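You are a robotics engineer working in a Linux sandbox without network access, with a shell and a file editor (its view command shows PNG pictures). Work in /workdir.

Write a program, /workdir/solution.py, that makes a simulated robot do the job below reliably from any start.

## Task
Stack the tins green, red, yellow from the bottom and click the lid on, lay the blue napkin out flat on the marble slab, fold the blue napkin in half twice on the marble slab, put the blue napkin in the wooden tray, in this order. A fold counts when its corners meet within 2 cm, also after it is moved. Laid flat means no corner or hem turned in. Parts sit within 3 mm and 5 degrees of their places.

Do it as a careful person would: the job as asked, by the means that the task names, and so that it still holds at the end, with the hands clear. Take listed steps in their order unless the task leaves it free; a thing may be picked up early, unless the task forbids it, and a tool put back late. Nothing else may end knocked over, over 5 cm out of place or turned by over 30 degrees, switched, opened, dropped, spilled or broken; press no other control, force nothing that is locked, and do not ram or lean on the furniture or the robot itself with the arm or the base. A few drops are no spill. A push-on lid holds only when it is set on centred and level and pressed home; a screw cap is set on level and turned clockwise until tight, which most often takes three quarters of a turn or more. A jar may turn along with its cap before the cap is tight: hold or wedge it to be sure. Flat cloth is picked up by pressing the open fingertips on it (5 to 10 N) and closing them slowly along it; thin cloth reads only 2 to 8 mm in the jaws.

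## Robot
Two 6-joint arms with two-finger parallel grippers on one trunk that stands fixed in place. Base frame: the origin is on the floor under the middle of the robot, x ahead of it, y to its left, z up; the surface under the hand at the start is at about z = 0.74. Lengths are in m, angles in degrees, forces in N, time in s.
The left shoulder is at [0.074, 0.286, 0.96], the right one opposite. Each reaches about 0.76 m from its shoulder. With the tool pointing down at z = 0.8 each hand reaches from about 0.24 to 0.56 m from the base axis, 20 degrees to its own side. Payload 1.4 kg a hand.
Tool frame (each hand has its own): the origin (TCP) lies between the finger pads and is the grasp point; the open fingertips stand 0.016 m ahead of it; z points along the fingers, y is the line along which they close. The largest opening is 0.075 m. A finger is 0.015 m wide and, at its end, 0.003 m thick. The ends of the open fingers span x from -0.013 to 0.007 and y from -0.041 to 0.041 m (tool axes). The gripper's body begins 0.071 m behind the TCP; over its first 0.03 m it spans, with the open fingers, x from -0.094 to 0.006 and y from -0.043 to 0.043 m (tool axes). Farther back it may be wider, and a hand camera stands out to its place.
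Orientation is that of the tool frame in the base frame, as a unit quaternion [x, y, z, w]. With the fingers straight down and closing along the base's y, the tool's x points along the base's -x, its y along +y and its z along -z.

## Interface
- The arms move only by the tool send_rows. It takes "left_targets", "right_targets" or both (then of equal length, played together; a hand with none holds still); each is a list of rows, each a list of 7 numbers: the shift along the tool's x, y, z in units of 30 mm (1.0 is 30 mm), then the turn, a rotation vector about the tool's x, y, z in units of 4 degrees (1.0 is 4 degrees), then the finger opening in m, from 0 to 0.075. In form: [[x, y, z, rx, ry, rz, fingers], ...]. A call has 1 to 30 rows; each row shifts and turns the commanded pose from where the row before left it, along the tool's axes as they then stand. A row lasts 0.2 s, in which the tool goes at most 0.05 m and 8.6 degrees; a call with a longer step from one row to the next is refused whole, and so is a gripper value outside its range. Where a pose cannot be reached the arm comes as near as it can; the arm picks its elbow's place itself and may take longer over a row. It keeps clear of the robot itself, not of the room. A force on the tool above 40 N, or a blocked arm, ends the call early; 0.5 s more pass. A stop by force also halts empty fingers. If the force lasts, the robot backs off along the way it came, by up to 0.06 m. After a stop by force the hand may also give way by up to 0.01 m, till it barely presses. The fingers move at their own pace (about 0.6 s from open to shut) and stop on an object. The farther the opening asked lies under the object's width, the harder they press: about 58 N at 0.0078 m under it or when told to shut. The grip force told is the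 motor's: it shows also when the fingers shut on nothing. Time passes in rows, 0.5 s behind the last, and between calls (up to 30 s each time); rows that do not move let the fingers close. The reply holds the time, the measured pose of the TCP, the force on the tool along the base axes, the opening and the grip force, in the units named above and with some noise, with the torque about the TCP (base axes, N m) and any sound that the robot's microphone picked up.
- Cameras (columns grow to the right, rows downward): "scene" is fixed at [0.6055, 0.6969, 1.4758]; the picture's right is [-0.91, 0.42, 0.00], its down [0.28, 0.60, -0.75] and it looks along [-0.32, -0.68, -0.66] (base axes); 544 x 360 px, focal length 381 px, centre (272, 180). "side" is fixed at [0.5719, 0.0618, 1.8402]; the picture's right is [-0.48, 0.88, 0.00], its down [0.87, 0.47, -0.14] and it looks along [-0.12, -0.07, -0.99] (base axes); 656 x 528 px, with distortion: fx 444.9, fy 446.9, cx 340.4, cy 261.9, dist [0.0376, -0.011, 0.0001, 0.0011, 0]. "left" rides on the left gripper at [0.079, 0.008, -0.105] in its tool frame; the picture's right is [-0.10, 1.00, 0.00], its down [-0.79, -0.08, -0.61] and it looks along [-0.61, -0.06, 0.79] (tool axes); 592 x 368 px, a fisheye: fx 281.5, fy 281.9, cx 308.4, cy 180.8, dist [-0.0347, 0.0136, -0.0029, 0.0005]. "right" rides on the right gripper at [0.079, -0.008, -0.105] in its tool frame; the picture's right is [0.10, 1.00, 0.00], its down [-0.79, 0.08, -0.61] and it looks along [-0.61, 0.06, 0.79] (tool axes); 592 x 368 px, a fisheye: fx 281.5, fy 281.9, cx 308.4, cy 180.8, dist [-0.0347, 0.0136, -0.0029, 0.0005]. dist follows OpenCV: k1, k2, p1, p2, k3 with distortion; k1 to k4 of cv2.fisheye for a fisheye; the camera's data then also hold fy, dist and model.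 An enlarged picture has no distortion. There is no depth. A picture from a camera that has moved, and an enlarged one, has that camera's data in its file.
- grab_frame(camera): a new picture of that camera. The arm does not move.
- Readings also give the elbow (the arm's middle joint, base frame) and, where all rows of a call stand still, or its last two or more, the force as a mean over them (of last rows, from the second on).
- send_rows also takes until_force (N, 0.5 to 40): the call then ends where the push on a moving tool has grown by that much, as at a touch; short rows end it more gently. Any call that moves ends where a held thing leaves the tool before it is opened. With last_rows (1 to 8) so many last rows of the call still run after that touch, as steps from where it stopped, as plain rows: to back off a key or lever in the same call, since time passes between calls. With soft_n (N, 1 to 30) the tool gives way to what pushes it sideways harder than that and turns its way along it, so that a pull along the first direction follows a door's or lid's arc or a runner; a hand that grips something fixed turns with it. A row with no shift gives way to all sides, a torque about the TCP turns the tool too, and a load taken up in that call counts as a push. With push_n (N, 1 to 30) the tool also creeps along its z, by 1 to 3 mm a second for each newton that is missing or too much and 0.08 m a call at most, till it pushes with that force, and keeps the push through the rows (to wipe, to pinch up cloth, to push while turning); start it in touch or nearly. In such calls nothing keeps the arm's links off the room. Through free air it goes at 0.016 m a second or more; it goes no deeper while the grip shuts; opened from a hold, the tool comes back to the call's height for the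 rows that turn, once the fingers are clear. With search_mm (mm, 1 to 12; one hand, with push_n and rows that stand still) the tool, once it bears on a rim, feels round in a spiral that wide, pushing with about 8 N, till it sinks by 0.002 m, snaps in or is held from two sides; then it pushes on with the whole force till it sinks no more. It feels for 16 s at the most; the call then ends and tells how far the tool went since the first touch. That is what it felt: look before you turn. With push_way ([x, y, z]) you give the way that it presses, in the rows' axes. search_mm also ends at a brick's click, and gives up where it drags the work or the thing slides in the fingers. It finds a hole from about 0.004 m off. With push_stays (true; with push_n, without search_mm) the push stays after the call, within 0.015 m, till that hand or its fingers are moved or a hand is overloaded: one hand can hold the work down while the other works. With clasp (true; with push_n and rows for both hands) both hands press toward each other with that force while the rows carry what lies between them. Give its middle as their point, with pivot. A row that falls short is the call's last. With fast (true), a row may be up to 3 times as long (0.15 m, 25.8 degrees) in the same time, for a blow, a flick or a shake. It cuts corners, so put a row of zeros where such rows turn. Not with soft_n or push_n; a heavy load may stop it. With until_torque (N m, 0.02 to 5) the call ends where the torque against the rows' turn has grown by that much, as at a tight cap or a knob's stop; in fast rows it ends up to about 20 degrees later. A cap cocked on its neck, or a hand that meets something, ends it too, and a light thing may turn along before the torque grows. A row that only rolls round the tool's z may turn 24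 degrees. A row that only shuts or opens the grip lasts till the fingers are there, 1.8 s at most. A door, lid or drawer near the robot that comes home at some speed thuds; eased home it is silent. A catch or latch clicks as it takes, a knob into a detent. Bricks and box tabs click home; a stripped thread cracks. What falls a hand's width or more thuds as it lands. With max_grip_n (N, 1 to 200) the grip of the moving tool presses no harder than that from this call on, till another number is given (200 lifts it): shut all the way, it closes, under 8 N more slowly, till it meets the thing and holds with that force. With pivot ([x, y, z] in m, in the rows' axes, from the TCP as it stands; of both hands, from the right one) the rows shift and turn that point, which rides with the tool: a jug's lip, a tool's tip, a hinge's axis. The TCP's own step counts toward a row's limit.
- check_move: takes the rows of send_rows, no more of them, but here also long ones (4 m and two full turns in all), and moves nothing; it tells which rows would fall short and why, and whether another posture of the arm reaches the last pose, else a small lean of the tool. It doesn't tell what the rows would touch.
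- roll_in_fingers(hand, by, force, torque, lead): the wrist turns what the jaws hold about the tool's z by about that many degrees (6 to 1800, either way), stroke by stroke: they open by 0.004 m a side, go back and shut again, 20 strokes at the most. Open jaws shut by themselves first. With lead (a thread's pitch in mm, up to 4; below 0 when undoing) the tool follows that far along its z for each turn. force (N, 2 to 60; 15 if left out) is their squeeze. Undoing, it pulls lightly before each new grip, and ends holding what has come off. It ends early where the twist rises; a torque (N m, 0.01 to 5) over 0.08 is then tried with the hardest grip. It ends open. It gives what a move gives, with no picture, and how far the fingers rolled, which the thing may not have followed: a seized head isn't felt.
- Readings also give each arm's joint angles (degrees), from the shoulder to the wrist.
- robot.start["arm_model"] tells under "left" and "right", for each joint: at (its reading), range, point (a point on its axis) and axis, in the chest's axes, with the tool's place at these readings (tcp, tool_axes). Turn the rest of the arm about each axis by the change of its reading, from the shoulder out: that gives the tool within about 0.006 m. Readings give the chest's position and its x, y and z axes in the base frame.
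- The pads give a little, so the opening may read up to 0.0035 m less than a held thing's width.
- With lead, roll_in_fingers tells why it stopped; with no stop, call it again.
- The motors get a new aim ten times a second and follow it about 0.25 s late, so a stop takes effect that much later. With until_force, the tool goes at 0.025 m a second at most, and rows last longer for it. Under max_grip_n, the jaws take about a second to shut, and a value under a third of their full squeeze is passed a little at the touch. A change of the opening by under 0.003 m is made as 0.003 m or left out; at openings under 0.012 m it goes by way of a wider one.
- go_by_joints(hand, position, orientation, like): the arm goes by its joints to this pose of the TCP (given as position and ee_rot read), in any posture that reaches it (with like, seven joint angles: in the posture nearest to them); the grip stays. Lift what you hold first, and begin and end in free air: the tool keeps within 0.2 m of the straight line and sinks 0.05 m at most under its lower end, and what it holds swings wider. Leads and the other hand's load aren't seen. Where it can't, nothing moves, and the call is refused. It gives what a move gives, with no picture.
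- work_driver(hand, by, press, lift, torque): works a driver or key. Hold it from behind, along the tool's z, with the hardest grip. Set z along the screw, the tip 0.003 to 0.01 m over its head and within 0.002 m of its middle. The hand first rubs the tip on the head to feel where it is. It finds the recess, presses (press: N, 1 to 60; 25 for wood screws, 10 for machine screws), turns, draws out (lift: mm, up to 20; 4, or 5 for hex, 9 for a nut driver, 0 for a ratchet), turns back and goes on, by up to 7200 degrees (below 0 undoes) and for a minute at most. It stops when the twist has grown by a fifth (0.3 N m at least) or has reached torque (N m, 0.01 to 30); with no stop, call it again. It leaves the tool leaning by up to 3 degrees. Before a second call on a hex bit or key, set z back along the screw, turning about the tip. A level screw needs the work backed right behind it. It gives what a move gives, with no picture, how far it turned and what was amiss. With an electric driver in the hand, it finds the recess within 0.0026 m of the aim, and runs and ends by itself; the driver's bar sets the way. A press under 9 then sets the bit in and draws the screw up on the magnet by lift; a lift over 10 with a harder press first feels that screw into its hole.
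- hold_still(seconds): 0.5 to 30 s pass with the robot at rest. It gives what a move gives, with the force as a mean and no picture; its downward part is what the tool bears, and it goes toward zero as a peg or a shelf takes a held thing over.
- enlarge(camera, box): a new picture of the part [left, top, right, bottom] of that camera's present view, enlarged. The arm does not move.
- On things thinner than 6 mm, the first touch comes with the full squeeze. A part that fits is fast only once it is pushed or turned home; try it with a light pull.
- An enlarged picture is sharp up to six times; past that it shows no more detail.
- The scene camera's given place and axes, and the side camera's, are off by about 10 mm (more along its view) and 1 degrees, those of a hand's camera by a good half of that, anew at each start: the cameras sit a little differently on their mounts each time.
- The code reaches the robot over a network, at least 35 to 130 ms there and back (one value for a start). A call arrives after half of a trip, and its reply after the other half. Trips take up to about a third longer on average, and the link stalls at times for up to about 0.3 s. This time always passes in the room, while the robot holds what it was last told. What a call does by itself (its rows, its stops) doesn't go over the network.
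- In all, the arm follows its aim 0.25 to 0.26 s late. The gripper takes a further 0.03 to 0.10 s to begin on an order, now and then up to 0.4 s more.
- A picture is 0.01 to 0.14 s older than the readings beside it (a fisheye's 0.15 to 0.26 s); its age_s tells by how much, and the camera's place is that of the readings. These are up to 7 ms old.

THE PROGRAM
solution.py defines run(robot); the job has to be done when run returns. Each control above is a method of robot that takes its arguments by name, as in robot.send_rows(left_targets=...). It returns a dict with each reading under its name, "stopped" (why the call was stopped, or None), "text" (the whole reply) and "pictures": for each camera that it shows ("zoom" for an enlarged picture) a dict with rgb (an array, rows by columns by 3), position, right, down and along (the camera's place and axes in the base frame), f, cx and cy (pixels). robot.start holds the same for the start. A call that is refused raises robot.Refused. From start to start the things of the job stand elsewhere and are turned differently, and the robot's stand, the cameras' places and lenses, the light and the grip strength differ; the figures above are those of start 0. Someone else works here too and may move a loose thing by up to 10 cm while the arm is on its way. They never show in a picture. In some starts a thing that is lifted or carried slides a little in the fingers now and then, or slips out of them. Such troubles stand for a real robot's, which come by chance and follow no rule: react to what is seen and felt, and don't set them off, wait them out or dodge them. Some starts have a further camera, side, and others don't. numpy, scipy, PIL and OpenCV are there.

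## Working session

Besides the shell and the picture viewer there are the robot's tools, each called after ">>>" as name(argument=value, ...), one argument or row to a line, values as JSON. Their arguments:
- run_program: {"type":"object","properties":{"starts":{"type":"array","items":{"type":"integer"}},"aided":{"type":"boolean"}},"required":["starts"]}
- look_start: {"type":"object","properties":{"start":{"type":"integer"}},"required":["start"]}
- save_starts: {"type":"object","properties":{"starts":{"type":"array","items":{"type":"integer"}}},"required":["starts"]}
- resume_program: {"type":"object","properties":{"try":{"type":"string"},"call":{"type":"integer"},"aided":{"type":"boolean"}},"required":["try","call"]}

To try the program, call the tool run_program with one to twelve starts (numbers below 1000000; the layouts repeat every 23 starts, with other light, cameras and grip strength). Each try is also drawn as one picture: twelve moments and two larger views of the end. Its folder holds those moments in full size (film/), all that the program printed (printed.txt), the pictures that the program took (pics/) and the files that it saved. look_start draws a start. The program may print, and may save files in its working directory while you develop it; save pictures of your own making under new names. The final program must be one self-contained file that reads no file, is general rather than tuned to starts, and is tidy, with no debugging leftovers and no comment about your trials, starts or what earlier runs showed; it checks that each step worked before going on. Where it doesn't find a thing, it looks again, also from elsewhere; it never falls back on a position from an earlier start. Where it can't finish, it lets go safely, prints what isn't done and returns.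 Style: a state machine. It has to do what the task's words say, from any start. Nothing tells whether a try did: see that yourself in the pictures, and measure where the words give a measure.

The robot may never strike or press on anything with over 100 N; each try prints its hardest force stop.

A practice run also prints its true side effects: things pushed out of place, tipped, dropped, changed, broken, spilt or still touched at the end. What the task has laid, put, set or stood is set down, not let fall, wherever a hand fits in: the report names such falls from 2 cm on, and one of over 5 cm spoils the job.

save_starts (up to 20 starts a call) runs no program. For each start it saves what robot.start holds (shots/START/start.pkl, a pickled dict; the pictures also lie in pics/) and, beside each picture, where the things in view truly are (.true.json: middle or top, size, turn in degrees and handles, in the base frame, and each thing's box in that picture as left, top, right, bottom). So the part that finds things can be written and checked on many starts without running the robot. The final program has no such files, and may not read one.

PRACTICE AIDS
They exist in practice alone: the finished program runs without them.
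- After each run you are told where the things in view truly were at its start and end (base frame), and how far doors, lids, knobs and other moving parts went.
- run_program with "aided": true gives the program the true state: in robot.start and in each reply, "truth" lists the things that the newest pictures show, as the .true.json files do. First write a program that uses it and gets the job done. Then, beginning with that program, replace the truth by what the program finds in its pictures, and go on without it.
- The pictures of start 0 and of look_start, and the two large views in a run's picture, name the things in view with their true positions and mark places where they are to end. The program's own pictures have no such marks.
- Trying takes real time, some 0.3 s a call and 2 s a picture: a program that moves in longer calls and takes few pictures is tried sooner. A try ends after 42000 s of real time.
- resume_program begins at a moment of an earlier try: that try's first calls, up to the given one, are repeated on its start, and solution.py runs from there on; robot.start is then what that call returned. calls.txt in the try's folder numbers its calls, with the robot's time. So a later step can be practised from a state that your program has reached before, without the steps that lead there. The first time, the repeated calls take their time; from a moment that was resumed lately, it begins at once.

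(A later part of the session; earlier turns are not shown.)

```bash
cd /workdir && cat src/e_napkin.py
```

```text
def within_reach(middle, sides, reach):
    """Draws a point between the hands towards the robot till neither hand is farther than reach from its arm's foot."""
    limits = [arm.chain.foot[0] + np.sqrt(reach ** 2 - (middle + side - arm.chain.foot)[1] ** 2) for arm, side in sides.items()]
    return np.r_[min(middle[0], *limits), middle[1:]]


class Napkin:
    """The napkin: how it lies, and how it is spread, folded and put away."""

    def __init__(self, rig):
        self.rig, self.hands = rig, ClothHands(rig)
        self.cloth, self.swatches = None, []

    @property
    def bench(self):
        """The near middle of the place, in reach of both arms, where the napkin is spread."""
        x, y, z = self.rig.slab.centre
        return np.array([max(x - 0.13, 0.29), y - 0.12, z])

    def lane(self):
        """Where the middle of the doubled napkin belongs: easy to lay out and to fold again."""
        x, y, z = self.rig.slab.centre
        return np.array([np.clip(0.385, x - 0.09, x + 0.02), y, z])

    # ------------------------------------------------------------ looking

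    def ground(self, centre, reach):
        """A plan of the surface that cloth would lie on; it bridges the step round the slab."""
        plan, slab = Plan(centre, reach, 0.001), self.rig.slab
        bridge = slab.centre[2] - np.maximum(slab.beyond(plan.points) - 0.02, 0) / 3
        plan.points[..., 2] = np.maximum(self.rig.on_surface(plan.points)[..., 2], bridge)
        return plan

    def observe(self, centre, radius=0.21):
        """Looks with a free hand till all of the napkin has been seen, but for the end that the right hand may hold."""
        rig, holders, views = self.rig, self.hands.holders, []
        arm = rig.left if holders else rig.nearer(centre)
        if not holders:
            rig.rest(rig.other(arm))
        hidden = disc(centre, radius)
        while len(hidden) > 3 and len(views) < 4:
            views.append(rig.go_look(arm, rig.on_surface(np.r_[hidden, ring(centre, radius)])))
            for top, width in (post for name, post in rig.posts.items() if name == "lid"):
                views[-1].cover(np.r_[ring(top, width + 0.004), ring(rig.on_surface(top), width + 0.004)])
            self.cloth = Cloth(self.ground(centre, 0.3), views)
            centre, hidden = self.cloth.centre, self.cloth.hidden
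            if holders:
                hidden = hidden[hidden[:, 1] > self.cloth.outline[:, 1].max() - 0.15]

    def search(self):
        """Finds the napkin where it was last seen, or else round the slab."""
        slab = self.rig.slab.centre
        zones = [slab + [0.1, -0.32, 0], slab, self.bench + 0.2 * AHEAD, slab + [0.1, 0.3, 0], slab + [0, -0.55, 0]]
        for zone in zones if self.cloth is None else [self.cloth.centre, *zones]:
            with contextlib.suppress(Setback):
                return self.observe(zone)
        raise Setback("the napkin is nowhere in sight")

    def locate_tray(self):
        """Finds the tray where it was last seen, or else round the slab."""
        rig = self.rig
        zones = [rig.slab.centre + [x, y, 0] for x, y in ((0.1, 0.32), (0.2, 0.3), (0, 0.36), (0.1, -0.32))]
        for zone in zones if rig.tray is None else [rig.tray.centre, *zones]:
            zone = at_height(zone, rig.table + TRAY_HEIGHT)
            for _ in range(2):
                view = rig.go_look(rig.nearer(zone), disc(zone, 0.19))
                score, tray = find_tray(view, zone)
                if score > 0.55 and view.shows(tray.outline(4)).mean() > 0.8:
                    rig.tray = tray
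                    return
                zone = tray.centre if score > 0.3 else zone
        raise Setback("the wooden tray is not in sight")

    def shows_near_hem(self):
        right, left = self.cloth.near_hem()
        return 0.26 < norm(left - right) < 0.335 and self.cloth.share > 0.45

    def has_shape(self, depth, width, slack):
        """Whether the napkin is a rectangle of these measures, with no hem or corner in by more than a slack."""
        corners = self.cloth.corners
        sides = np.roll(corners, -1, 0) - corners
        border = (corners + np.linspace(0, 1, 12)[:, None, None] * sides).reshape(-1, 3)
        lacks = [depth, width] * 2 - norm(sides)
        return lacks.min() > -0.03 and max(lacks.max(), self.cloth.gaps(border).max()) < slack

    def is_nearly_flat(self):
        return self.cloth.share > 0.85 and self.has_shape(NAPKIN_SIDE, NAPKIN_SIDE, 0.07)

    def is_flat(self):
        return self.has_shape(0.307, 0.307, 0.011) and self.cloth.share > 0.995

    def is_halved(self):
        return self.has_shape(0.154, 0.311, 0.025) or self.has_shape(0.311, 0.154, 0.025)

    def lies_at(self, place):
        """Whether the napkin is wholly on the slab, and about at a place."""
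        return self.rig.slab.beyond(self.cloth.outline).max() < 0.004 and norm(level(self.cloth.centre - place)) < 0.05

    def is_quartered(self):
        return self.has_shape(0.154, 0.154, 0.025)

    def is_folded(self):
        return self.is_halved() or self.is_quartered()

    def is_in_tray(self):
        return self.rig.tray.beyond(self.cloth.outline).max() < 0

    # ------------------------------------------------------------ spreading

    def best_bite(self, arm, costs, keenness):
        """The bite at the point of the outline where these costs and those of the pinch are least."""
        cloth = self.cloth
        costs = costs + 30 * np.maximum(arm.distance(cloth.outline) - 0.6, 0)
        options = [(costs[i], Bite(cloth.outline[i], cloth.inward[i], keenness)) for i in np.argsort(costs)[:80:4]]
        return min(options, key=lambda option: option[0] + self.hands.plan_pinches({arm: option[1]})[1])[1]

    def corner_bite(self, arm):
        """A bite on a hem beside what looks most like a free corner."""
        cloth = self.cloth
        merits = 3 * cloth.cornerness + 8 * norm(cloth.outline - cloth.centre)
        tips = merits == ndimage.maximum_filter1d(merits, 21, mode="wrap")
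        merits = merits[tips] + self.rig.random.normal(0, 0.3, tips.sum())
        costs = (50 * np.abs(cdist(cloth.outline, cloth.outline[tips]) - 0.03) - merits).min(1)
        return self.best_bite(arm, costs - cloth.hemness, 0.7)

    def take_corner(self, arm):
        """Takes hold near a corner; of a folded napkin it takes the top layer alone, so that the folds fall open."""
        if self.is_folded():
            corner, legs = self.cloth.corners[1], legs_of(self.cloth.corners)[1]
            point = corner + self.rig.random.uniform(0.036, 0.044) * legs.sum(0)
            self.hands.gather({arm: Bite.astride(point, legs[0], 0.042, 3.0)}, 6, 0.009)
        else:
            self.hands.pinch({arm: self.corner_bite(arm)})

    def is_in_reach(self):
        return self.rig.right.distance(self.cloth.corners[1] if self.is_folded() else self.cloth.outline).min() < 0.62

    def fetch(self):
        """Brings the napkin into the right arm's reach."""
        arm = self.rig.left
        self.rig.rest(self.rig.right)
        self.take_corner(arm)
        self.hands.carry({arm: [arm.tip + 0.15 * UP, self.rig.slab.centre + 0.36 * UP, self.bench + [0.08, 0, 0.04]]})
        self.hands.release([arm])

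    def draw_out(self):
        """Lets the napkin hang from the right hand and drags it out to the right, so that a corner trails."""
        rig, arm, slab = self.rig, self.rig.right, self.rig.slab.centre
        start = np.array([self.bench[0] + 0.06, min(slab[1] + 0.13, 0.19), slab[2] + 0.42])
        end = rig.on_surface(start - 0.52 * LEFT) + 0.03 * UP
        rig.rest(rig.left)
        self.take_corner(arm)
        self.hands.carry({arm: [arm.tip + 0.15 * UP, at_height((arm.tip + start) / 2, start[2] - 0.01), *drape(start, end)]})
        self.observe(end + 0.31 * LEFT, 0.15)

    def stretch(self):
        """Takes a hem well up from the trailing corner with the left hand and lays the napkin away, folded askew."""
        rig, cloth = self.rig, self.cloth
        spokes = norm(cloth.outline - cloth.outline[norm(cloth.outline - rig.right.tip).argmax()])
        self.hands.pinch({rig.left: self.best_bite(rig.left, 25 * np.abs(spokes - 0.13) - 1.5 * cloth.hemness, 1.0)})
        span = norm(rig.left.tip - rig.right.tip) + 0.02
        sides = {rig.left: span / 2 * LEFT, rig.right: -span / 2 * LEFT}
        end = within_reach(self.bench + 0.28 * AHEAD + 0.04 * UP, sides, 0.7)
        way = drape(self.bench + 0.27 * UP, end)
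        self.hands.carry({arm: [arm.tip + 0.12 * UP, *way + side] for arm, side in sides.items()})
        self.hands.release(sides)
        self.observe(end + [-0.1, 0.04, 0], 0.23)

    def put_down(self):
        """Lowers whatever the hands still hold onto the bench and lets go."""
        hands = self.hands
        hands.holders = [arm for arm in hands.holders if hands.holds_cloth(arm)]
        if hands.holders:
            try:
                middle = np.mean([arm.tip for arm in hands.holders], axis=0)
                if middle[2] > self.bench[2] + 0.07:
                    for arm in set(self.rig.arms) - set(hands.holders):
                        self.rig.rest(arm)
                    hands.carry({arm: [arm.tip - middle + self.bench + [0.12, 0, 0.04]] for arm in hands.holders})
            finally:
                hands.release(hands.holders)

    # ------------------------------------------------------------ laying flat

    def take_near_hem(self, goal):
        """Pinches the near hem with both hands; returns their offsets from its middle once it runs across, and the twist to that."""
        rig = self.rig
        right, left = self.cloth.near_hem()
        along = unit(level(left - right))
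        inward, twist = np.cross(along, UP), np.pi / 2 - bearing(along)
        plans = []
        for insets in itertools.product((0.038, 0.052, 0.066), repeat=2):
            bites = {rig.left: Bite(left - insets[0] * along, inward), rig.right: Bite(right + insets[1] * along, inward)}
            sides = {arm: (bite.edge - (left + right) / 2) @ along * LEFT for arm, bite in bites.items()}
            for arm, side in sides.items():
                bites[arm].later = self.hands.overturn(arm, goal + side, twist)
            plans.append((self.hands.plan_pinches(bites)[1] + 20 * sum(insets), bites, sides))
        _, bites, sides = min(plans, key=lambda plan: plan[0])
        self.hands.pinch(bites)
        return sides, twist

    def lay_flat(self):
        """Lets the napkin hang by its near hem beyond the slab and draws it out towards the robot."""
        slab = self.rig.slab.centre
        end = slab - (NAPKIN_SIDE / 2 - 0.03) * AHEAD + 0.028 * UP
        taut = (NAPKIN_SIDE + 0.015) / norm(np.subtract(*self.cloth.near_hem()))
        sides, twist = self.take_near_hem(end)
        top = within_reach(slab + 0.26 * AHEAD + 0.31 * UP, sides, 0.74)
        way = np.array([top, *drape(top - 0.05 * UP, end + 0.03 * AHEAD), end])
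        self.hands.carry({arm: [arm.tip + 0.14 * UP, *way + taut * side] for arm, side in sides.items()}, twist, 0.9, 0.04)
        self.hands.release(sides)
        self.observe(slab, 0.23)

    def skew_to(self, square):
        """The least twist that sets the napkin's sides along those of a square."""
        near_right, far_right, far_left, near_left = self.cloth.corners
        return wrap(square.yaw - bearing(far_right + far_left - near_right - near_left), np.pi / 2)

    def slide_to(self, place, twist, force=6):
        middle = self.cloth.corners.mean(0)
        self.hands.slide(middle, place, twist, bearing(place - middle), np.array([0.02, 0, 0.05, -0.05]) * self.cloth.share, force)
        self.observe(place, norm(self.cloth.corners - middle).max() + 0.015)

    def worst_flaw(self):
        """Where the napkin falls shortest of its square: that spot of the outline, the side's outward direction, and by how much."""
        cloth = self.cloth
        sides = np.roll(cloth.box, -1, 0) - cloth.box
        border = cloth.box[:, None] + np.linspace(0.02, 0.98, 25)[:, None] * sides[:, None]
        gaps = cloth.gaps(border.reshape(-1, 3)).reshape(4, -1) + np.maximum(0.305 - np.roll(norm(sides), 1), 0)[:, None]
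        side = (gaps.max(1) + 2 * gaps.mean(1) + self.rig.random.normal([0, 0.002, -0.004, 0], 0.002)).argmax()
        spot = cloth.outline[norm(cloth.outline - border[side, gaps[side].argmax()]).argmin()]
        return spot, unit(np.cross(sides[side], UP)), gaps[side].max()

    def scrape(self):
        """Slides the worst side off a free edge of the slab and back, so that the edge turns out what is tucked under."""
        slab, (_, side, gap) = self.rig.slab, self.worst_flaw()
        outward = max(slab.outward([0, 2, 3]), key=lambda way: way @ (side + 0.3 * AHEAD))
        twist = wrap(bearing(outward) - bearing(side))
        beyond = slab.centre + min(0.065 + max(1.7 * gap, 0.04), 0.17) * outward - 0.025 * abs(twist) * LEFT
        self.hands.slide(self.cloth.corners.mean(0), beyond, twist, bearing(side), [0, 0.05, -0.05, 0.1, -0.1])
        self.hands.slide(beyond, slab.centre, 0.0, bearing(slab.centre - beyond), [0.1, 0.05, 0, -0.05, -0.1])
        self.observe(slab.centre, 0.23)

    def sweep(self):
        """Brushes outward over the worst flaw, to turn out what lies folded on top."""
        spot, _, gap = self.worst_flaw()
        inward = unit(self.cloth.inward[norm(self.cloth.outline - spot) < 0.015].sum(0))
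        self.hands.sweep(self.rig.nearer(spot), spot + min(gap + 0.025, 0.055) * inward, -inward)
        self.observe(self.cloth.centre, 0.23)

    # ------------------------------------------------------------ folding

    def find_corner(self, swatch, index):
        """Looks down on one of the outline's corners; returns where the top layer has the corner that a swatch shows."""
        rig, corners = self.rig, self.cloth.corners
        guess, legs = corners[index] + 0.006 * UP, legs_of(corners)[index]
        arm = rig.nearer(guess)
        rig.rest(rig.other(arm))
        view = rig.go_look(arm, disc(guess + 0.02 * legs.sum(0), 0.08))
        found, fit = swatch.find([view], guess + 0.005 * legs.sum(0), legs, 15, 0)
        return at_height(found if fit > 0.5 else guess, corners[index, 2])

    def fold_once(self):
        """Lifts the napkin by its middle line and lays the hanging halves out together; returns by how much their corners miss."""
        rig, hands, corners = self.rig, self.hands, self.cloth.corners
        self.swatches = [Swatch(self.cloth.views, *corner) for corner in zip(corners, legs_of(corners))]
        middle, along = corners.mean(0), unit(corners[2:].sum(0) - corners[:2].sum(0))
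        sides = {rig.left: 0.139 * LEFT, rig.right: -0.139 * LEFT}
        top = self.lane + [0.19, 0, 0.16]
        rise = np.array([at_height(0.6 * middle + 0.4 * top, top[2] - 0.01), top])
        descent = np.r_[drape(top - 0.02 * UP, self.lane + [-0.055, 0, 0.015], 1.1), [self.lane + [-0.06, 0, 0.013]]]
        hands.gather({arm: Bite.astride(middle + 0.97 * side[1] * along, np.cross(along, UP), 0.042) for arm, side in sides.items()}, 7)
        hands.carry({arm: [arm.tip + 0.05 * UP, *rise + side] for arm, side in sides.items()}, np.pi / 2 - bearing(along))
        hands.carry({arm: descent + side for arm, side in sides.items()}, 0.0, 0.6)
        hands.release(sides)
        self.observe(self.lane, 0.2)
        return max(norm(self.find_corner(self.swatches[index], index) - self.cloth.corners[index]) for index in (1, 2))

    @property
    def strip(self):
        """The doubled napkin's corners on the slab's level: first its open side, which faces ahead or to the right."""
        corners = at_height(self.cloth.corners, self.rig.slab.centre[2])
        return np.roll(corners, -np.argmax((np.roll(corners, -1, 0) - corners) @ (AHEAD + LEFT)), 0)

    def overhangs(self):
        """Whether the doubled napkin's near corners stick out from the slab enough for a grip, and too little to droop."""
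        near, far = self.strip[:2]
        return 0.016 < self.rig.slab.beyond(near) < 0.026 and abs(bearing(far - near) - 0.5) < 0.2

    def slide_out(self):
        """Turns the doubled napkin askew, and slides it till its near corners overhang the slab's right edge."""
        slab, corners = self.rig.slab, self.strip
        twist = slab.yaw + np.radians(30) - bearing(corners[1] - corners[0])
        goal = slab.centre + np.array([max(0.36 - slab.centre[0], -0.1), slab.side / 2 + 0.024]) @ slab.outward([0, 3])
        self.slide_to(goal - yawed(twist) @ (corners[0] - corners.mean(0)), twist)

    def see_lower_corner(self, guess, onward):
        """Looks past the lifted end at the far right corner; returns it and its legs."""
        cloth, leftward = Cloth(self.ground(guess, 0.12), [self.rig.look(self.rig.right, disc(guess, 0.15))]), np.cross(UP, onward)
        corner = cloth.outline[(cloth.outline @ (onward - leftward)).argmax()]
        start, end = fit_line(cloth.outline[cloth.inward @ onward < -0.8], corner, corner + 0.12 * leftward)
        legs = unit([np.cross(UP, end - start), end - start])
        return cloth.sharpen(corner, legs), legs

    def fold_twice(self):
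        """Turns the near end over onto the far one, held at its corners and at its crease; returns by how much the corners miss."""
        rig, hands, slab = self.rig, self.hands, self.rig.slab
        near, far, _, crease_end = corners = self.strip
        (onward, leftward), _, _, (crease, _) = legs_of(corners)
        goal = np.r_[max(PP['x'], slab.centre[0]), slab.centre[1] - 0.12, slab.centre[2]]
        slants = {rig.right: hands.scoop(rig.right, near, legs_of(corners)[0], goal), rig.left: -PP['slant']}
        inward = yawed(slants[rig.left]) @ crease
        hands.pinch({rig.left: Bite(crease_end + PP['a'] * crease - PP['b'] * leftward - PP['d'] * inward, inward, 20.0, PP['d'],
                                    np.radians((3, 1.5, 4.5)[hands.misses % 3]), hands.overturn(rig.left, goal + 0.14 * LEFT, 1.0))})
        holds = {arm: level(arm.tip - near) @ np.linalg.pinv([onward, leftward]) for arm in rig.arms}
        log('NOTE holds', mm(list(holds.values()))); close_up(rig, rig.left); self.tmp = holds, slants, goal; checkpoint(JOB[0]); log('CK')
        return self.fold_on()

    def fold_on(self):
        rig, hands = self.rig, self.hands
        holds, slants, goal = self.tmp
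        hands.turn_over({arm: goal + [0, hold[1], 0] for arm, hold in holds.items()}, slants, AHEAD, 0.025,
                        [[-0.18, 0.04, 50], [-0.19, 0.09, 60], [-0.19, 0.13, 70], [-0.19, 0.17, 80], [-0.15, 0.155, 90], [-0.12, 0.135, 100], [-0.09, 0.11, 110]])
        corner, legs = self.see_lower_corner(goal, AHEAD)
        log('NOTE lower', mm(corner - goal), mm(sorted(truec(rig) - corner, key=norm)[:2]), np.degrees(bearing(legs)).round()); fixed('scene', corner + [-0.1, 0.07, 0.05], 0.14, 'hang')
        hands.turn_over({arm: corner + hold @ legs for arm, hold in holds.items()}, slants, -legs[0], 0.015,
                        [[-0.06, 0.08, 120], [-0.04, 0.055, 120], [-0.02, 0.032, 120], [0, PP['z'], 120]])
        fixed('scene', corner + [-0.06, 0.07, 0], 0.11, 'down'); relc(rig, 'down', norm(truec(rig) - corner).argmin()); log('NOTE tips', mm(rig.right.tip - corner), mm(rig.left.tip - corner)); checkpoint(JOB[0])
        hands.release(rig.arms)
        self.observe(corner + NAPKIN_SIDE / 4 * legs.sum(0), 0.13)
        return 0.0

    # ------------------------------------------------------------ putting away

    @property
    def trayward(self):
        """The direction along the tray's sides that leads from the slab into it."""
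        return max(self.rig.tray.outward(np.arange(4)), key=lambda out: out @ (self.rig.tray.centre - self.rig.slab.centre))

    def line_up(self):
        """Slides the packet to where the slab lies straight before the tray."""
        slab, tray = self.rig.slab, self.rig.tray
        place = tray.centre - (self.trayward @ (tray.centre - slab.centre) - 0.06) * self.trayward
        self.slide_to(slab.centre + np.clip(level(place - slab.centre), -0.11, 0.11), self.skew_to(tray), 10)

    def put_away(self):
        """Pinches the packet across its last fold and draws it over the rim, that fold first."""
        rig, tray = self.rig, self.rig.tray
        arm, corners, onward = rig.nearer(tray.centre), self.cloth.corners, self.trayward
        edge = max((corners + np.roll(corners, 1, 0)) / 2, key=lambda middle: middle @ onward)
        spoke = edge - corners.mean(0)
        twist = wrap(bearing(onward) - bearing(spoke))
        end = at_height(tray.centre + (norm(spoke) - 0.008) * onward, rig.table + TRAY_FLOOR + 0.01)
        way = end + np.array([[-0.26, 0.025], [-0.2, 0.045], [-0.14, 0.055], [-0.09, 0.05], [-0.045, 0.035], [0, 0]]) @ [onward, UP]
        way = way[(way - edge) @ onward >= min((end - edge) @ onward, 0)]
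        bite = Bite(edge, -unit(spoke), 20.0, 0.022 + 0.003 * (self.hands.misses % 3), np.radians(8),
                    self.hands.stiff_carry(arm, way, yawed(twist)))
        self.hands.pinch({arm: bite})
        self.hands.carry({arm: [arm.tip + 0.02 * UP + 0.01 * onward, *way]}, twist, 0.0, 0.015, 100)
        self.hands.release([arm])
        self.observe(tray.centre, 0.16)
```

```bash
cd /workdir && cat src/b3_napkin.py src/b1_view.py
```

```text
# ---------------------------------------------------------------- seeing the napkin and the tray

def looks_like_tray(rgb):
    red, green, blue = np.moveaxis(rgb, -1, 0)
    return (green - blue < 0.49 * (red - blue)) & (red > 1.25 * blue) & (green > 0.42 * red) & (red > 40)


def find_tray(view, around):
    """The tray's place near a point, on that level, and how well a reddish square fits there."""
    plan = Plan(around, 0.3, 0.002)
    rgb = view.sample(plan.points)
    napkin = morph(blueness(rgb) > 0.16, cv2.MORPH_CLOSE, 8)
    votes = np.where(looks_like_tray(rgb) | napkin, 1.0 - 0.3 * napkin, -1.0 * (looks_like_wood(rgb) | looks_like_marble(rgb)))
    return best_square(plan, votes * view.shows(plan.points), TRAY_SIDE)


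def blueness(rgb):
    return np.log((rgb[..., 2] + 12) / (rgb[..., 0] + 12))


def morph(mask, operation, radius):
    kernel = cv2.getStructuringElement(cv2.MORPH_ELLIPSE, (2 * radius + 1, 2 * radius + 1))
    return cv2.morphologyEx(mask.astype(np.uint8), operation, kernel) > 0


def weave_of(blue, mask):
    """The local direction of the check, as complex numbers with four times its bearing."""
    down, across = np.gradient(cv2.GaussianBlur(blue.astype(np.float32), (0, 0), 2))
    weights = np.hypot(down, across) * morph(mask, cv2.MORPH_ERODE, 4)
    angles = 4 * np.arctan2(down, across)
    real, imaginary, total = (cv2.GaussianBlur(weights * part, (0, 0), 14) for part in (np.cos(angles), np.sin(angles), 1))
    return (real + 1j * imaginary) / (total + 1e-4)


def fit_line(points, start, end, doubt=0.02):
    """Shifts the ends of a stretch sideways, by about doubt at most, onto the line that most of the points follow."""
    along = unit(level(end - start))
    across = np.cross(UP, along)
    shares = (points - start) @ along / norm(level(end - start))
    shifts = consensus(np.c_[1 - shares, shares], (points - start) @ across, np.ones(len(points)), np.full(2, doubt), 0.003)
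    return np.array([start, end]) + shifts[:, None] * across


def legs_of(corners):
    """For each corner of a four-sided figure, the directions of its sides: lengthwise, then across."""
    return unit(corners[[[1, 3], [0, 2], [3, 1], [2, 0]]] - corners[:, None])


class Cloth:
    """The napkin's silhouette on a plan with millimetre cells, pieced together from views."""

    def __init__(self, plan, views):
        self.plan, self.views = plan, views
        shown, blue, stripes = np.zeros((3, *plan.points.shape[:2]), bool)
        for view in views:
            rgb, fresh = view.sample(plan.points), view.shows(plan.points) & ~shown
            tint = cv2.GaussianBlur(blueness(rgb), (0, 0), 1)
            blue |= morph(fresh & (tint > 0.16) & (rgb[..., 2] > rgb[..., 0] + 14), cv2.MORPH_OPEN, 1)
            stripes |= fresh & (tint > -0.115) & (rgb[..., 0] < view.glare)
            shown |= fresh
        stripes = morph(stripes & morph(blue, cv2.MORPH_DILATE, 9), cv2.MORPH_OPEN, 2)
        labels, _ = ndimage.label(ndimage.binary_fill_holes(morph(blue | stripes, cv2.MORPH_CLOSE, 9)))
        self.mask = mask = (labels > 0) & (labels == np.bincount(labels.ravel(), blue.ravel()).argmax())
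        self.share = mask.sum() * (plan.cell / NAPKIN_SIDE) ** 2
        if self.share < 0.03:
            raise Setback("the napkin is not in sight")
        self.centre = plan.points[mask].mean(0)
        self.hidden = plan.points[morph(mask, cv2.MORPH_DILATE, 12) & ~shown][::40]
        columns, rows = cv2.findContours(mask.astype(np.uint8), cv2.RETR_EXTERNAL, cv2.CHAIN_APPROX_NONE)[0][0][::3, 0].T
        border, weave = plan.points[rows, columns], weave_of(blue, mask)[rows, columns]
        inward = unit(np.cross(np.roll(border, -6, 0) - np.roll(border, 6, 0), UP))
        behind, ahead = (unit(level(np.roll(border, steps, 0) - border)) for steps in (12, -12))
        hemness, *leg_fits = (np.real(weave * np.exp(-4j * bearing(way))) for way in (inward, behind, ahead))
        cornerness = np.maximum(np.min(leg_fits, axis=0), 0) * np.cross(behind, ahead)[:, 2]
        in_view = morph(shown, cv2.MORPH_ERODE, 6)[rows, columns]
        if in_view.sum() < 20:
            raise Setback("the napkin's edge is not in sight")
        self.outline, self.inward, self.hemness, self.cornerness = (part[in_view] for part in (border, inward, hemness, cornerness))

    def near_hem(self):
        """The right and left end of the longest straight hem that faces the robot."""
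        facing = (self.inward[:, 0] > 0.6) & (self.hemness > 0.2)
        if facing.sum() >= 20:
            points = self.outline[facing]
            start, end = fit_line(points, *(np.median(points, 0) + [[0, -0.15, 0], [0, 0.15, 0]]), 0.08)
            along = unit(end - start)
            places, offsets = np.array([along, np.cross(along, UP)]) @ (self.outline - start).T
            hem = places[facing & (np.abs(offsets) < 0.012) & (np.abs(self.inward @ along) < 0.4)]
            if len(hem) >= 20:
                places = places[(np.abs(offsets) < 0.015) & (places > hem.min() - 0.025) & (places < hem.max() + 0.025)]
                return start + np.array([[places.min()], [places.max()]]) * along
        return np.array([self.centre, self.centre])

    def box(self):
        """The corners of the smallest rectangle round the outline: near right, far right, far left, near left."""
        box = self.plan.place(cv2.boxPoints(cv2.minAreaRect(self.plan.cells(self.outline).astype(np.float32))))
        return at_height(box[np.argsort(bearing(box - box.mean(0)))], self.centre[2])

    def corners(self):
        """The corners of the best four-sided figure, in the same order."""
        lines = []
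        for start, end in zip(self.box, np.roll(self.box, -1, 0)):
            inward = np.cross(UP, unit(end - start))
            points = self.outline[(self.inward @ inward > 0.8) & ((self.outline - start) @ inward < 0.05)]
            lines.append(np.cross(*at_height(fit_line(points, start, end), 1.0)))
        crossings = np.cross(np.roll(lines, 1, 0), lines)
        crossings = at_height(crossings / crossings[:, 2:], self.centre[2])
        return np.array([self.sharpen(*corner) for corner in zip(crossings, legs_of(crossings))])

    def sharpen(self, corner, legs):
        """Moves a corner to where the stretches of the outline next to it would meet."""
        for _ in range(2):
            places = ((self.outline - corner) @ np.linalg.pinv(legs)).T
            beside = (np.abs(places) < 0.015) & (np.abs(places[::-1] - 0.025) < 0.011)
            corner = corner + (np.array([np.median(np.r_[off[near], 0]) for off, near in zip(places, beside)]) + 0.0007) @ legs
        return corner

    def gaps(self, points):
        """How far points lie from the outline."""
        return cdist(points[:, :2], self.outline[:, :2]).min(1)


class Swatch:
    """The look of the napkin at one of its corners, by which that corner is found again."""

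    def __init__(self, views, corner, legs):
        self.tints = self.sample(views, corner, legs, -15, 48)

    @staticmethod
    def sample(views, corner, legs, first, last):
        """The tints on a millimetre grid along a corner's legs."""
        points = corner + np.dstack(np.meshgrid(*[np.arange(first, last) / 1000] * 2)) @ legs
        tints = np.select([view.shows(points) for view in views], [blueness(view.sample(points)) for view in views])
        return cv2.GaussianBlur(np.clip(tints, -0.18, 0.3).astype(np.float32), (0, 0), 1.5)

    def find(self, views, guess, legs, reach, margin):
        """The corner's place within reach (mm) of a guess, and how well it fits; margin (mm) is the bare ground round it."""
        area = self.sample(views, guess, legs, -margin - reach, 48 + reach)
        fits = cv2.matchTemplate(area, self.tints[15 - margin:, 15 - margin:], cv2.TM_CCOEFF_NORMED)
        _, fit, _, cell = cv2.minMaxLoc(fits)
        return guess + (np.array(cell) - reach) / 1000 @ legs, fit


# ---------------------------------------------------------------- pictures

class View:
    """A picture with its lens and the pose from which it was taken."""

    def __init__(self, picture, balance=(1, 1, 1)):
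        self.rgb = np.asarray(picture["rgb"] * np.asarray(balance), np.float32)
        self.glare = 240 * balance[0]
        self.size = np.array(self.rgb.shape[1::-1])
        self.focal = np.array([picture["f"], picture.get("fy", picture["f"])])
        self.centre = np.array([picture["cx"], picture["cy"]]) - 0.5
        self.fisheye = [*picture["dist"][::-1], 1] if picture.get("model") == "fisheye" else None
        axes = np.c_[picture["right"], picture["down"], picture["along"]]
        self.frame = pose(turn(rotvec_of(axes)), picture["position"])
        self.free = np.ones(self.rgb.shape[:2], np.uint8)

    @property
    def eye(self):
        return self.frame[:3, 3]

    def pixels(self, local):
        if self.fisheye is None:
            return local[..., :2] / np.maximum(local[..., 2:], 1e-3) * self.focal + self.centre
        angle = np.arctan2(norm(local[..., :2]), local[..., 2])
        bent = angle * np.polyval(self.fisheye, angle ** 2)
        return unit(local[..., :2]) * bent[..., None] * self.focal + self.centre

    def project(self, points):
        return self.pixels(apply(inverse(self.frame), points))

    def rays(self, pixels):
        """Directions in the camera's axes."""
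        plane = (np.asarray(pixels, float) - self.centre) / self.focal
        if self.fisheye is None:
            return unit(at_height(plane, 1.0))
        angles = np.linspace(0, 1.5, 400)
        angle = np.interp(norm(plane), angles * np.polyval(self.fisheye, angles ** 2), angles)
        return at_height(unit(plane) * np.sin(angle)[..., None], np.cos(angle))

    def read(self, pixels, image=None):
        image = self.rgb if image is None else image
        places = np.clip(pixels, -9, 3e4).astype(np.float32).reshape(-1, pixels.shape[-2], 2)
        return cv2.remap(image, places, None, cv2.INTER_LINEAR).reshape(pixels.shape[:-1] + image.shape[2:])

    def sample(self, points, image=None):
        return self.read(self.project(points), image)

    def shows(self, points):
        return self.sample(points, self.free) > 0

    def cover(self, points):
        """Marks what lies behind the convex body with these corners as hidden."""
        local = apply(inverse(self.frame), points)
        local = local[local[:, 2] > 0.01]
        if len(local) > 2:
            cv2.fillConvexPoly(self.free, cv2.convexHull(self.pixels(local).round().astype(np.int32)), 0)


class Plan:
    """A square grid on a level plane, for looking at pictures from above."""

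    def __init__(self, centre, reach, cell):
        self.cell = cell
        self.origin = np.asarray(centre) - [reach, reach, 0]
        count = int(round(2 * reach / cell)) + 1
        self.points = self.place(np.dstack(np.meshgrid(np.arange(count), np.arange(count))))

    def place(self, cells):
        return self.origin + level(np.asarray(cells) * self.cell)

    def cells(self, points):
        return (points - self.origin)[..., :2] / self.cell

    def best(self, score):
        return self.points[np.unravel_index(np.argmax(score), score.shape)]


def peak_offset(before, peak, after):
    """Where the parabola through three samples has its top, from the middle one."""
    return 0.5 * (before - after) / np.minimum(before - 2 * peak + after, -1e-9)


# ---------------------------------------------------------------- the slab and the fingertips

def looks_like_marble(rgb):
    red, green, blue = np.moveaxis(rgb, -1, 0)
    return (blue > 0.64 * red) & (blue < 1.1 * red) & (green > 105) & (green > 0.8 * red)


def looks_like_wood(rgb):
    red, green, blue = np.moveaxis(rgb, -1, 0)
    return (blue < 0.62 * red) & (red > 70) & (green > 0.58 * red) & (green < 0.95 * red)


def best_square(plan, votes, side):
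    """The square with most votes inside and fewest around it, after its score (1 at best)."""
    best = (-np.inf, None)
    for yaw in np.radians(np.arange(-45, 45, 3)):
        patch = Plan(np.zeros(3), round(0.9 * side / plan.cell) * plan.cell, plan.cell)
        beyond = Square(np.zeros(3), yaw, side).beyond(patch.points)
        inside, around = beyond < 0, (beyond >= 0) & (beyond < 0.08 * side)
        score = cv2.filter2D(votes, -1, (inside / inside.sum() - around / around.sum()) / 2)
        if score.max() > best[0]:
            best = (score.max(), Square(plan.best(score), yaw, side))
    return best


def find_slab(view):
    """The slab's rough place in a view, and how well a marble square on wood fits there."""
    plan = Plan([0.45, 0.0, TABLE_HEIGHT + SLAB_THICKNESS], 0.8, 0.008)
    rgb = view.sample(plan.points)
    return best_square(plan, (looks_like_marble(rgb) * 1.0 - looks_like_wood(rgb)) * view.shows(plan.points), SLAB_SIDE)


def slab_edges(view, slab, doubt):
    """Rays to the slab's top edges, sought within doubt (radians): rows of side number and direction."""
    found = [np.zeros((0, 4))]
    steps = np.arange(-2 * int(doubt * view.focal[0]) - 36, 2 * int(doubt * view.focal[0]) + 37) / 2
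    for side in range(4):
        out, along = slab.outward([side, side + 1])
        edge = slab.centre + slab.side * (out / 2 + np.linspace(-0.475, 0.475, 50)[:, None] * along)
        start = view.project(edge)
        across = unit(view.project(edge + 0.002 * along) - start)[:, ::-1] * [1, -1]
        across *= np.sign(np.sum(across * (view.project(edge + 0.002 * out) - start), 1))[:, None]
        scan = start[:, None] + across[:, None] * steps[:, None]
        rgb = view.read(scan)
        smooth = ndimage.uniform_filter1d(rgb, 8, axis=1)
        fall = -ndimage.gaussian_filter1d(rgb[..., 2], 1.6, axis=1, order=1)
        likely = ((fall > 4) & (fall > np.roll(fall, 1, 1)) & (fall >= np.roll(fall, -1, 1))
                  & np.roll(looks_like_marble(smooth), 8, 1) & np.roll(looks_like_wood(smooth), -26, 1)
                  & (ndimage.minimum_filter1d(view.read(scan, view.free), 25, axis=1) > 0))
        likely[:, :30] = likely[:, -30:] = False
        rows = np.flatnonzero(likely.any(1))
        if len(rows) < 8:
            continue
        at = np.argmax(fall * likely, 1)[rows]
        offset = steps[at] + peak_offset(fall[rows, at - 1], fall[rows, at], fall[rows, at + 1]) / 2
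        rays = view.rays(start[rows] + across[rows] * offset[:, None])
        first, second = np.triu_indices(len(rays), 4)
        in_line = np.abs(unit(np.cross(rays[first], rays[second])) @ rays.T) < 0.0015
        rays = rays[in_line[in_line.sum(1).argmax()]]
        if len(rays) >= 8:
            found.append(np.c_[np.full(len(rays), side), rays])
    return np.concatenate(found)


def edge_misfit(frame, edges, slab):
    """The angles by which edge rays from a camera pose miss the slab's edges, in units of their noise."""
    out, along = slab.outward(edges[:, 0]), slab.outward(edges[:, 0] + 1)
    normals = unit(np.cross(slab.centre + slab.side / 2 * out - frame[:3, 3], along))
    return np.sum(normals * (edges[:, 1:] @ frame[:3, :3].T), 1) / 0.002


def white_balance(views, slab):
    """Gains for the colour channels that give the marble its usual tint."""
    rgb = np.array([view.sample(Plan(slab.centre, 0.12, 0.01).points) for view in views])
    rgb = rgb[looks_like_marble(rgb) & (rgb.max(-1) < 245)]
    return MARBLE_TINT / np.median(rgb / rgb[:, 1:2], axis=0)


def find_fingertips(view, expected):
    """Rays to the two dark fingertips seen against the slab near the expected pixels, or None."""
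    grey = cv2.GaussianBlur(view.rgb.mean(2), (0, 0), 1.0)
    reach = int(0.16 * view.focal[0])
    tips = []
    for column, row in expected.round().astype(int):
        left, top = max(column - reach, 0), max(row - reach, 0)
        patch = grey[top:row + reach, left:column + reach]
        bright, dark = np.percentile(patch, [70, 1])
        if dark > 0.6 * bright:
            return None
        labels, _ = ndimage.label(patch < (bright + dark) / 2)
        rows, columns = np.nonzero(labels == np.bincount(labels[-1], labels[-1] > 0).argmax())
        if rows.min() < 3:
            return None
        end = rows <= rows.min() + 0.008 * view.focal[0]
        tips.append([left + columns[end].mean(), top + rows.min() - 0.5])
    return view.rays(tips)
```

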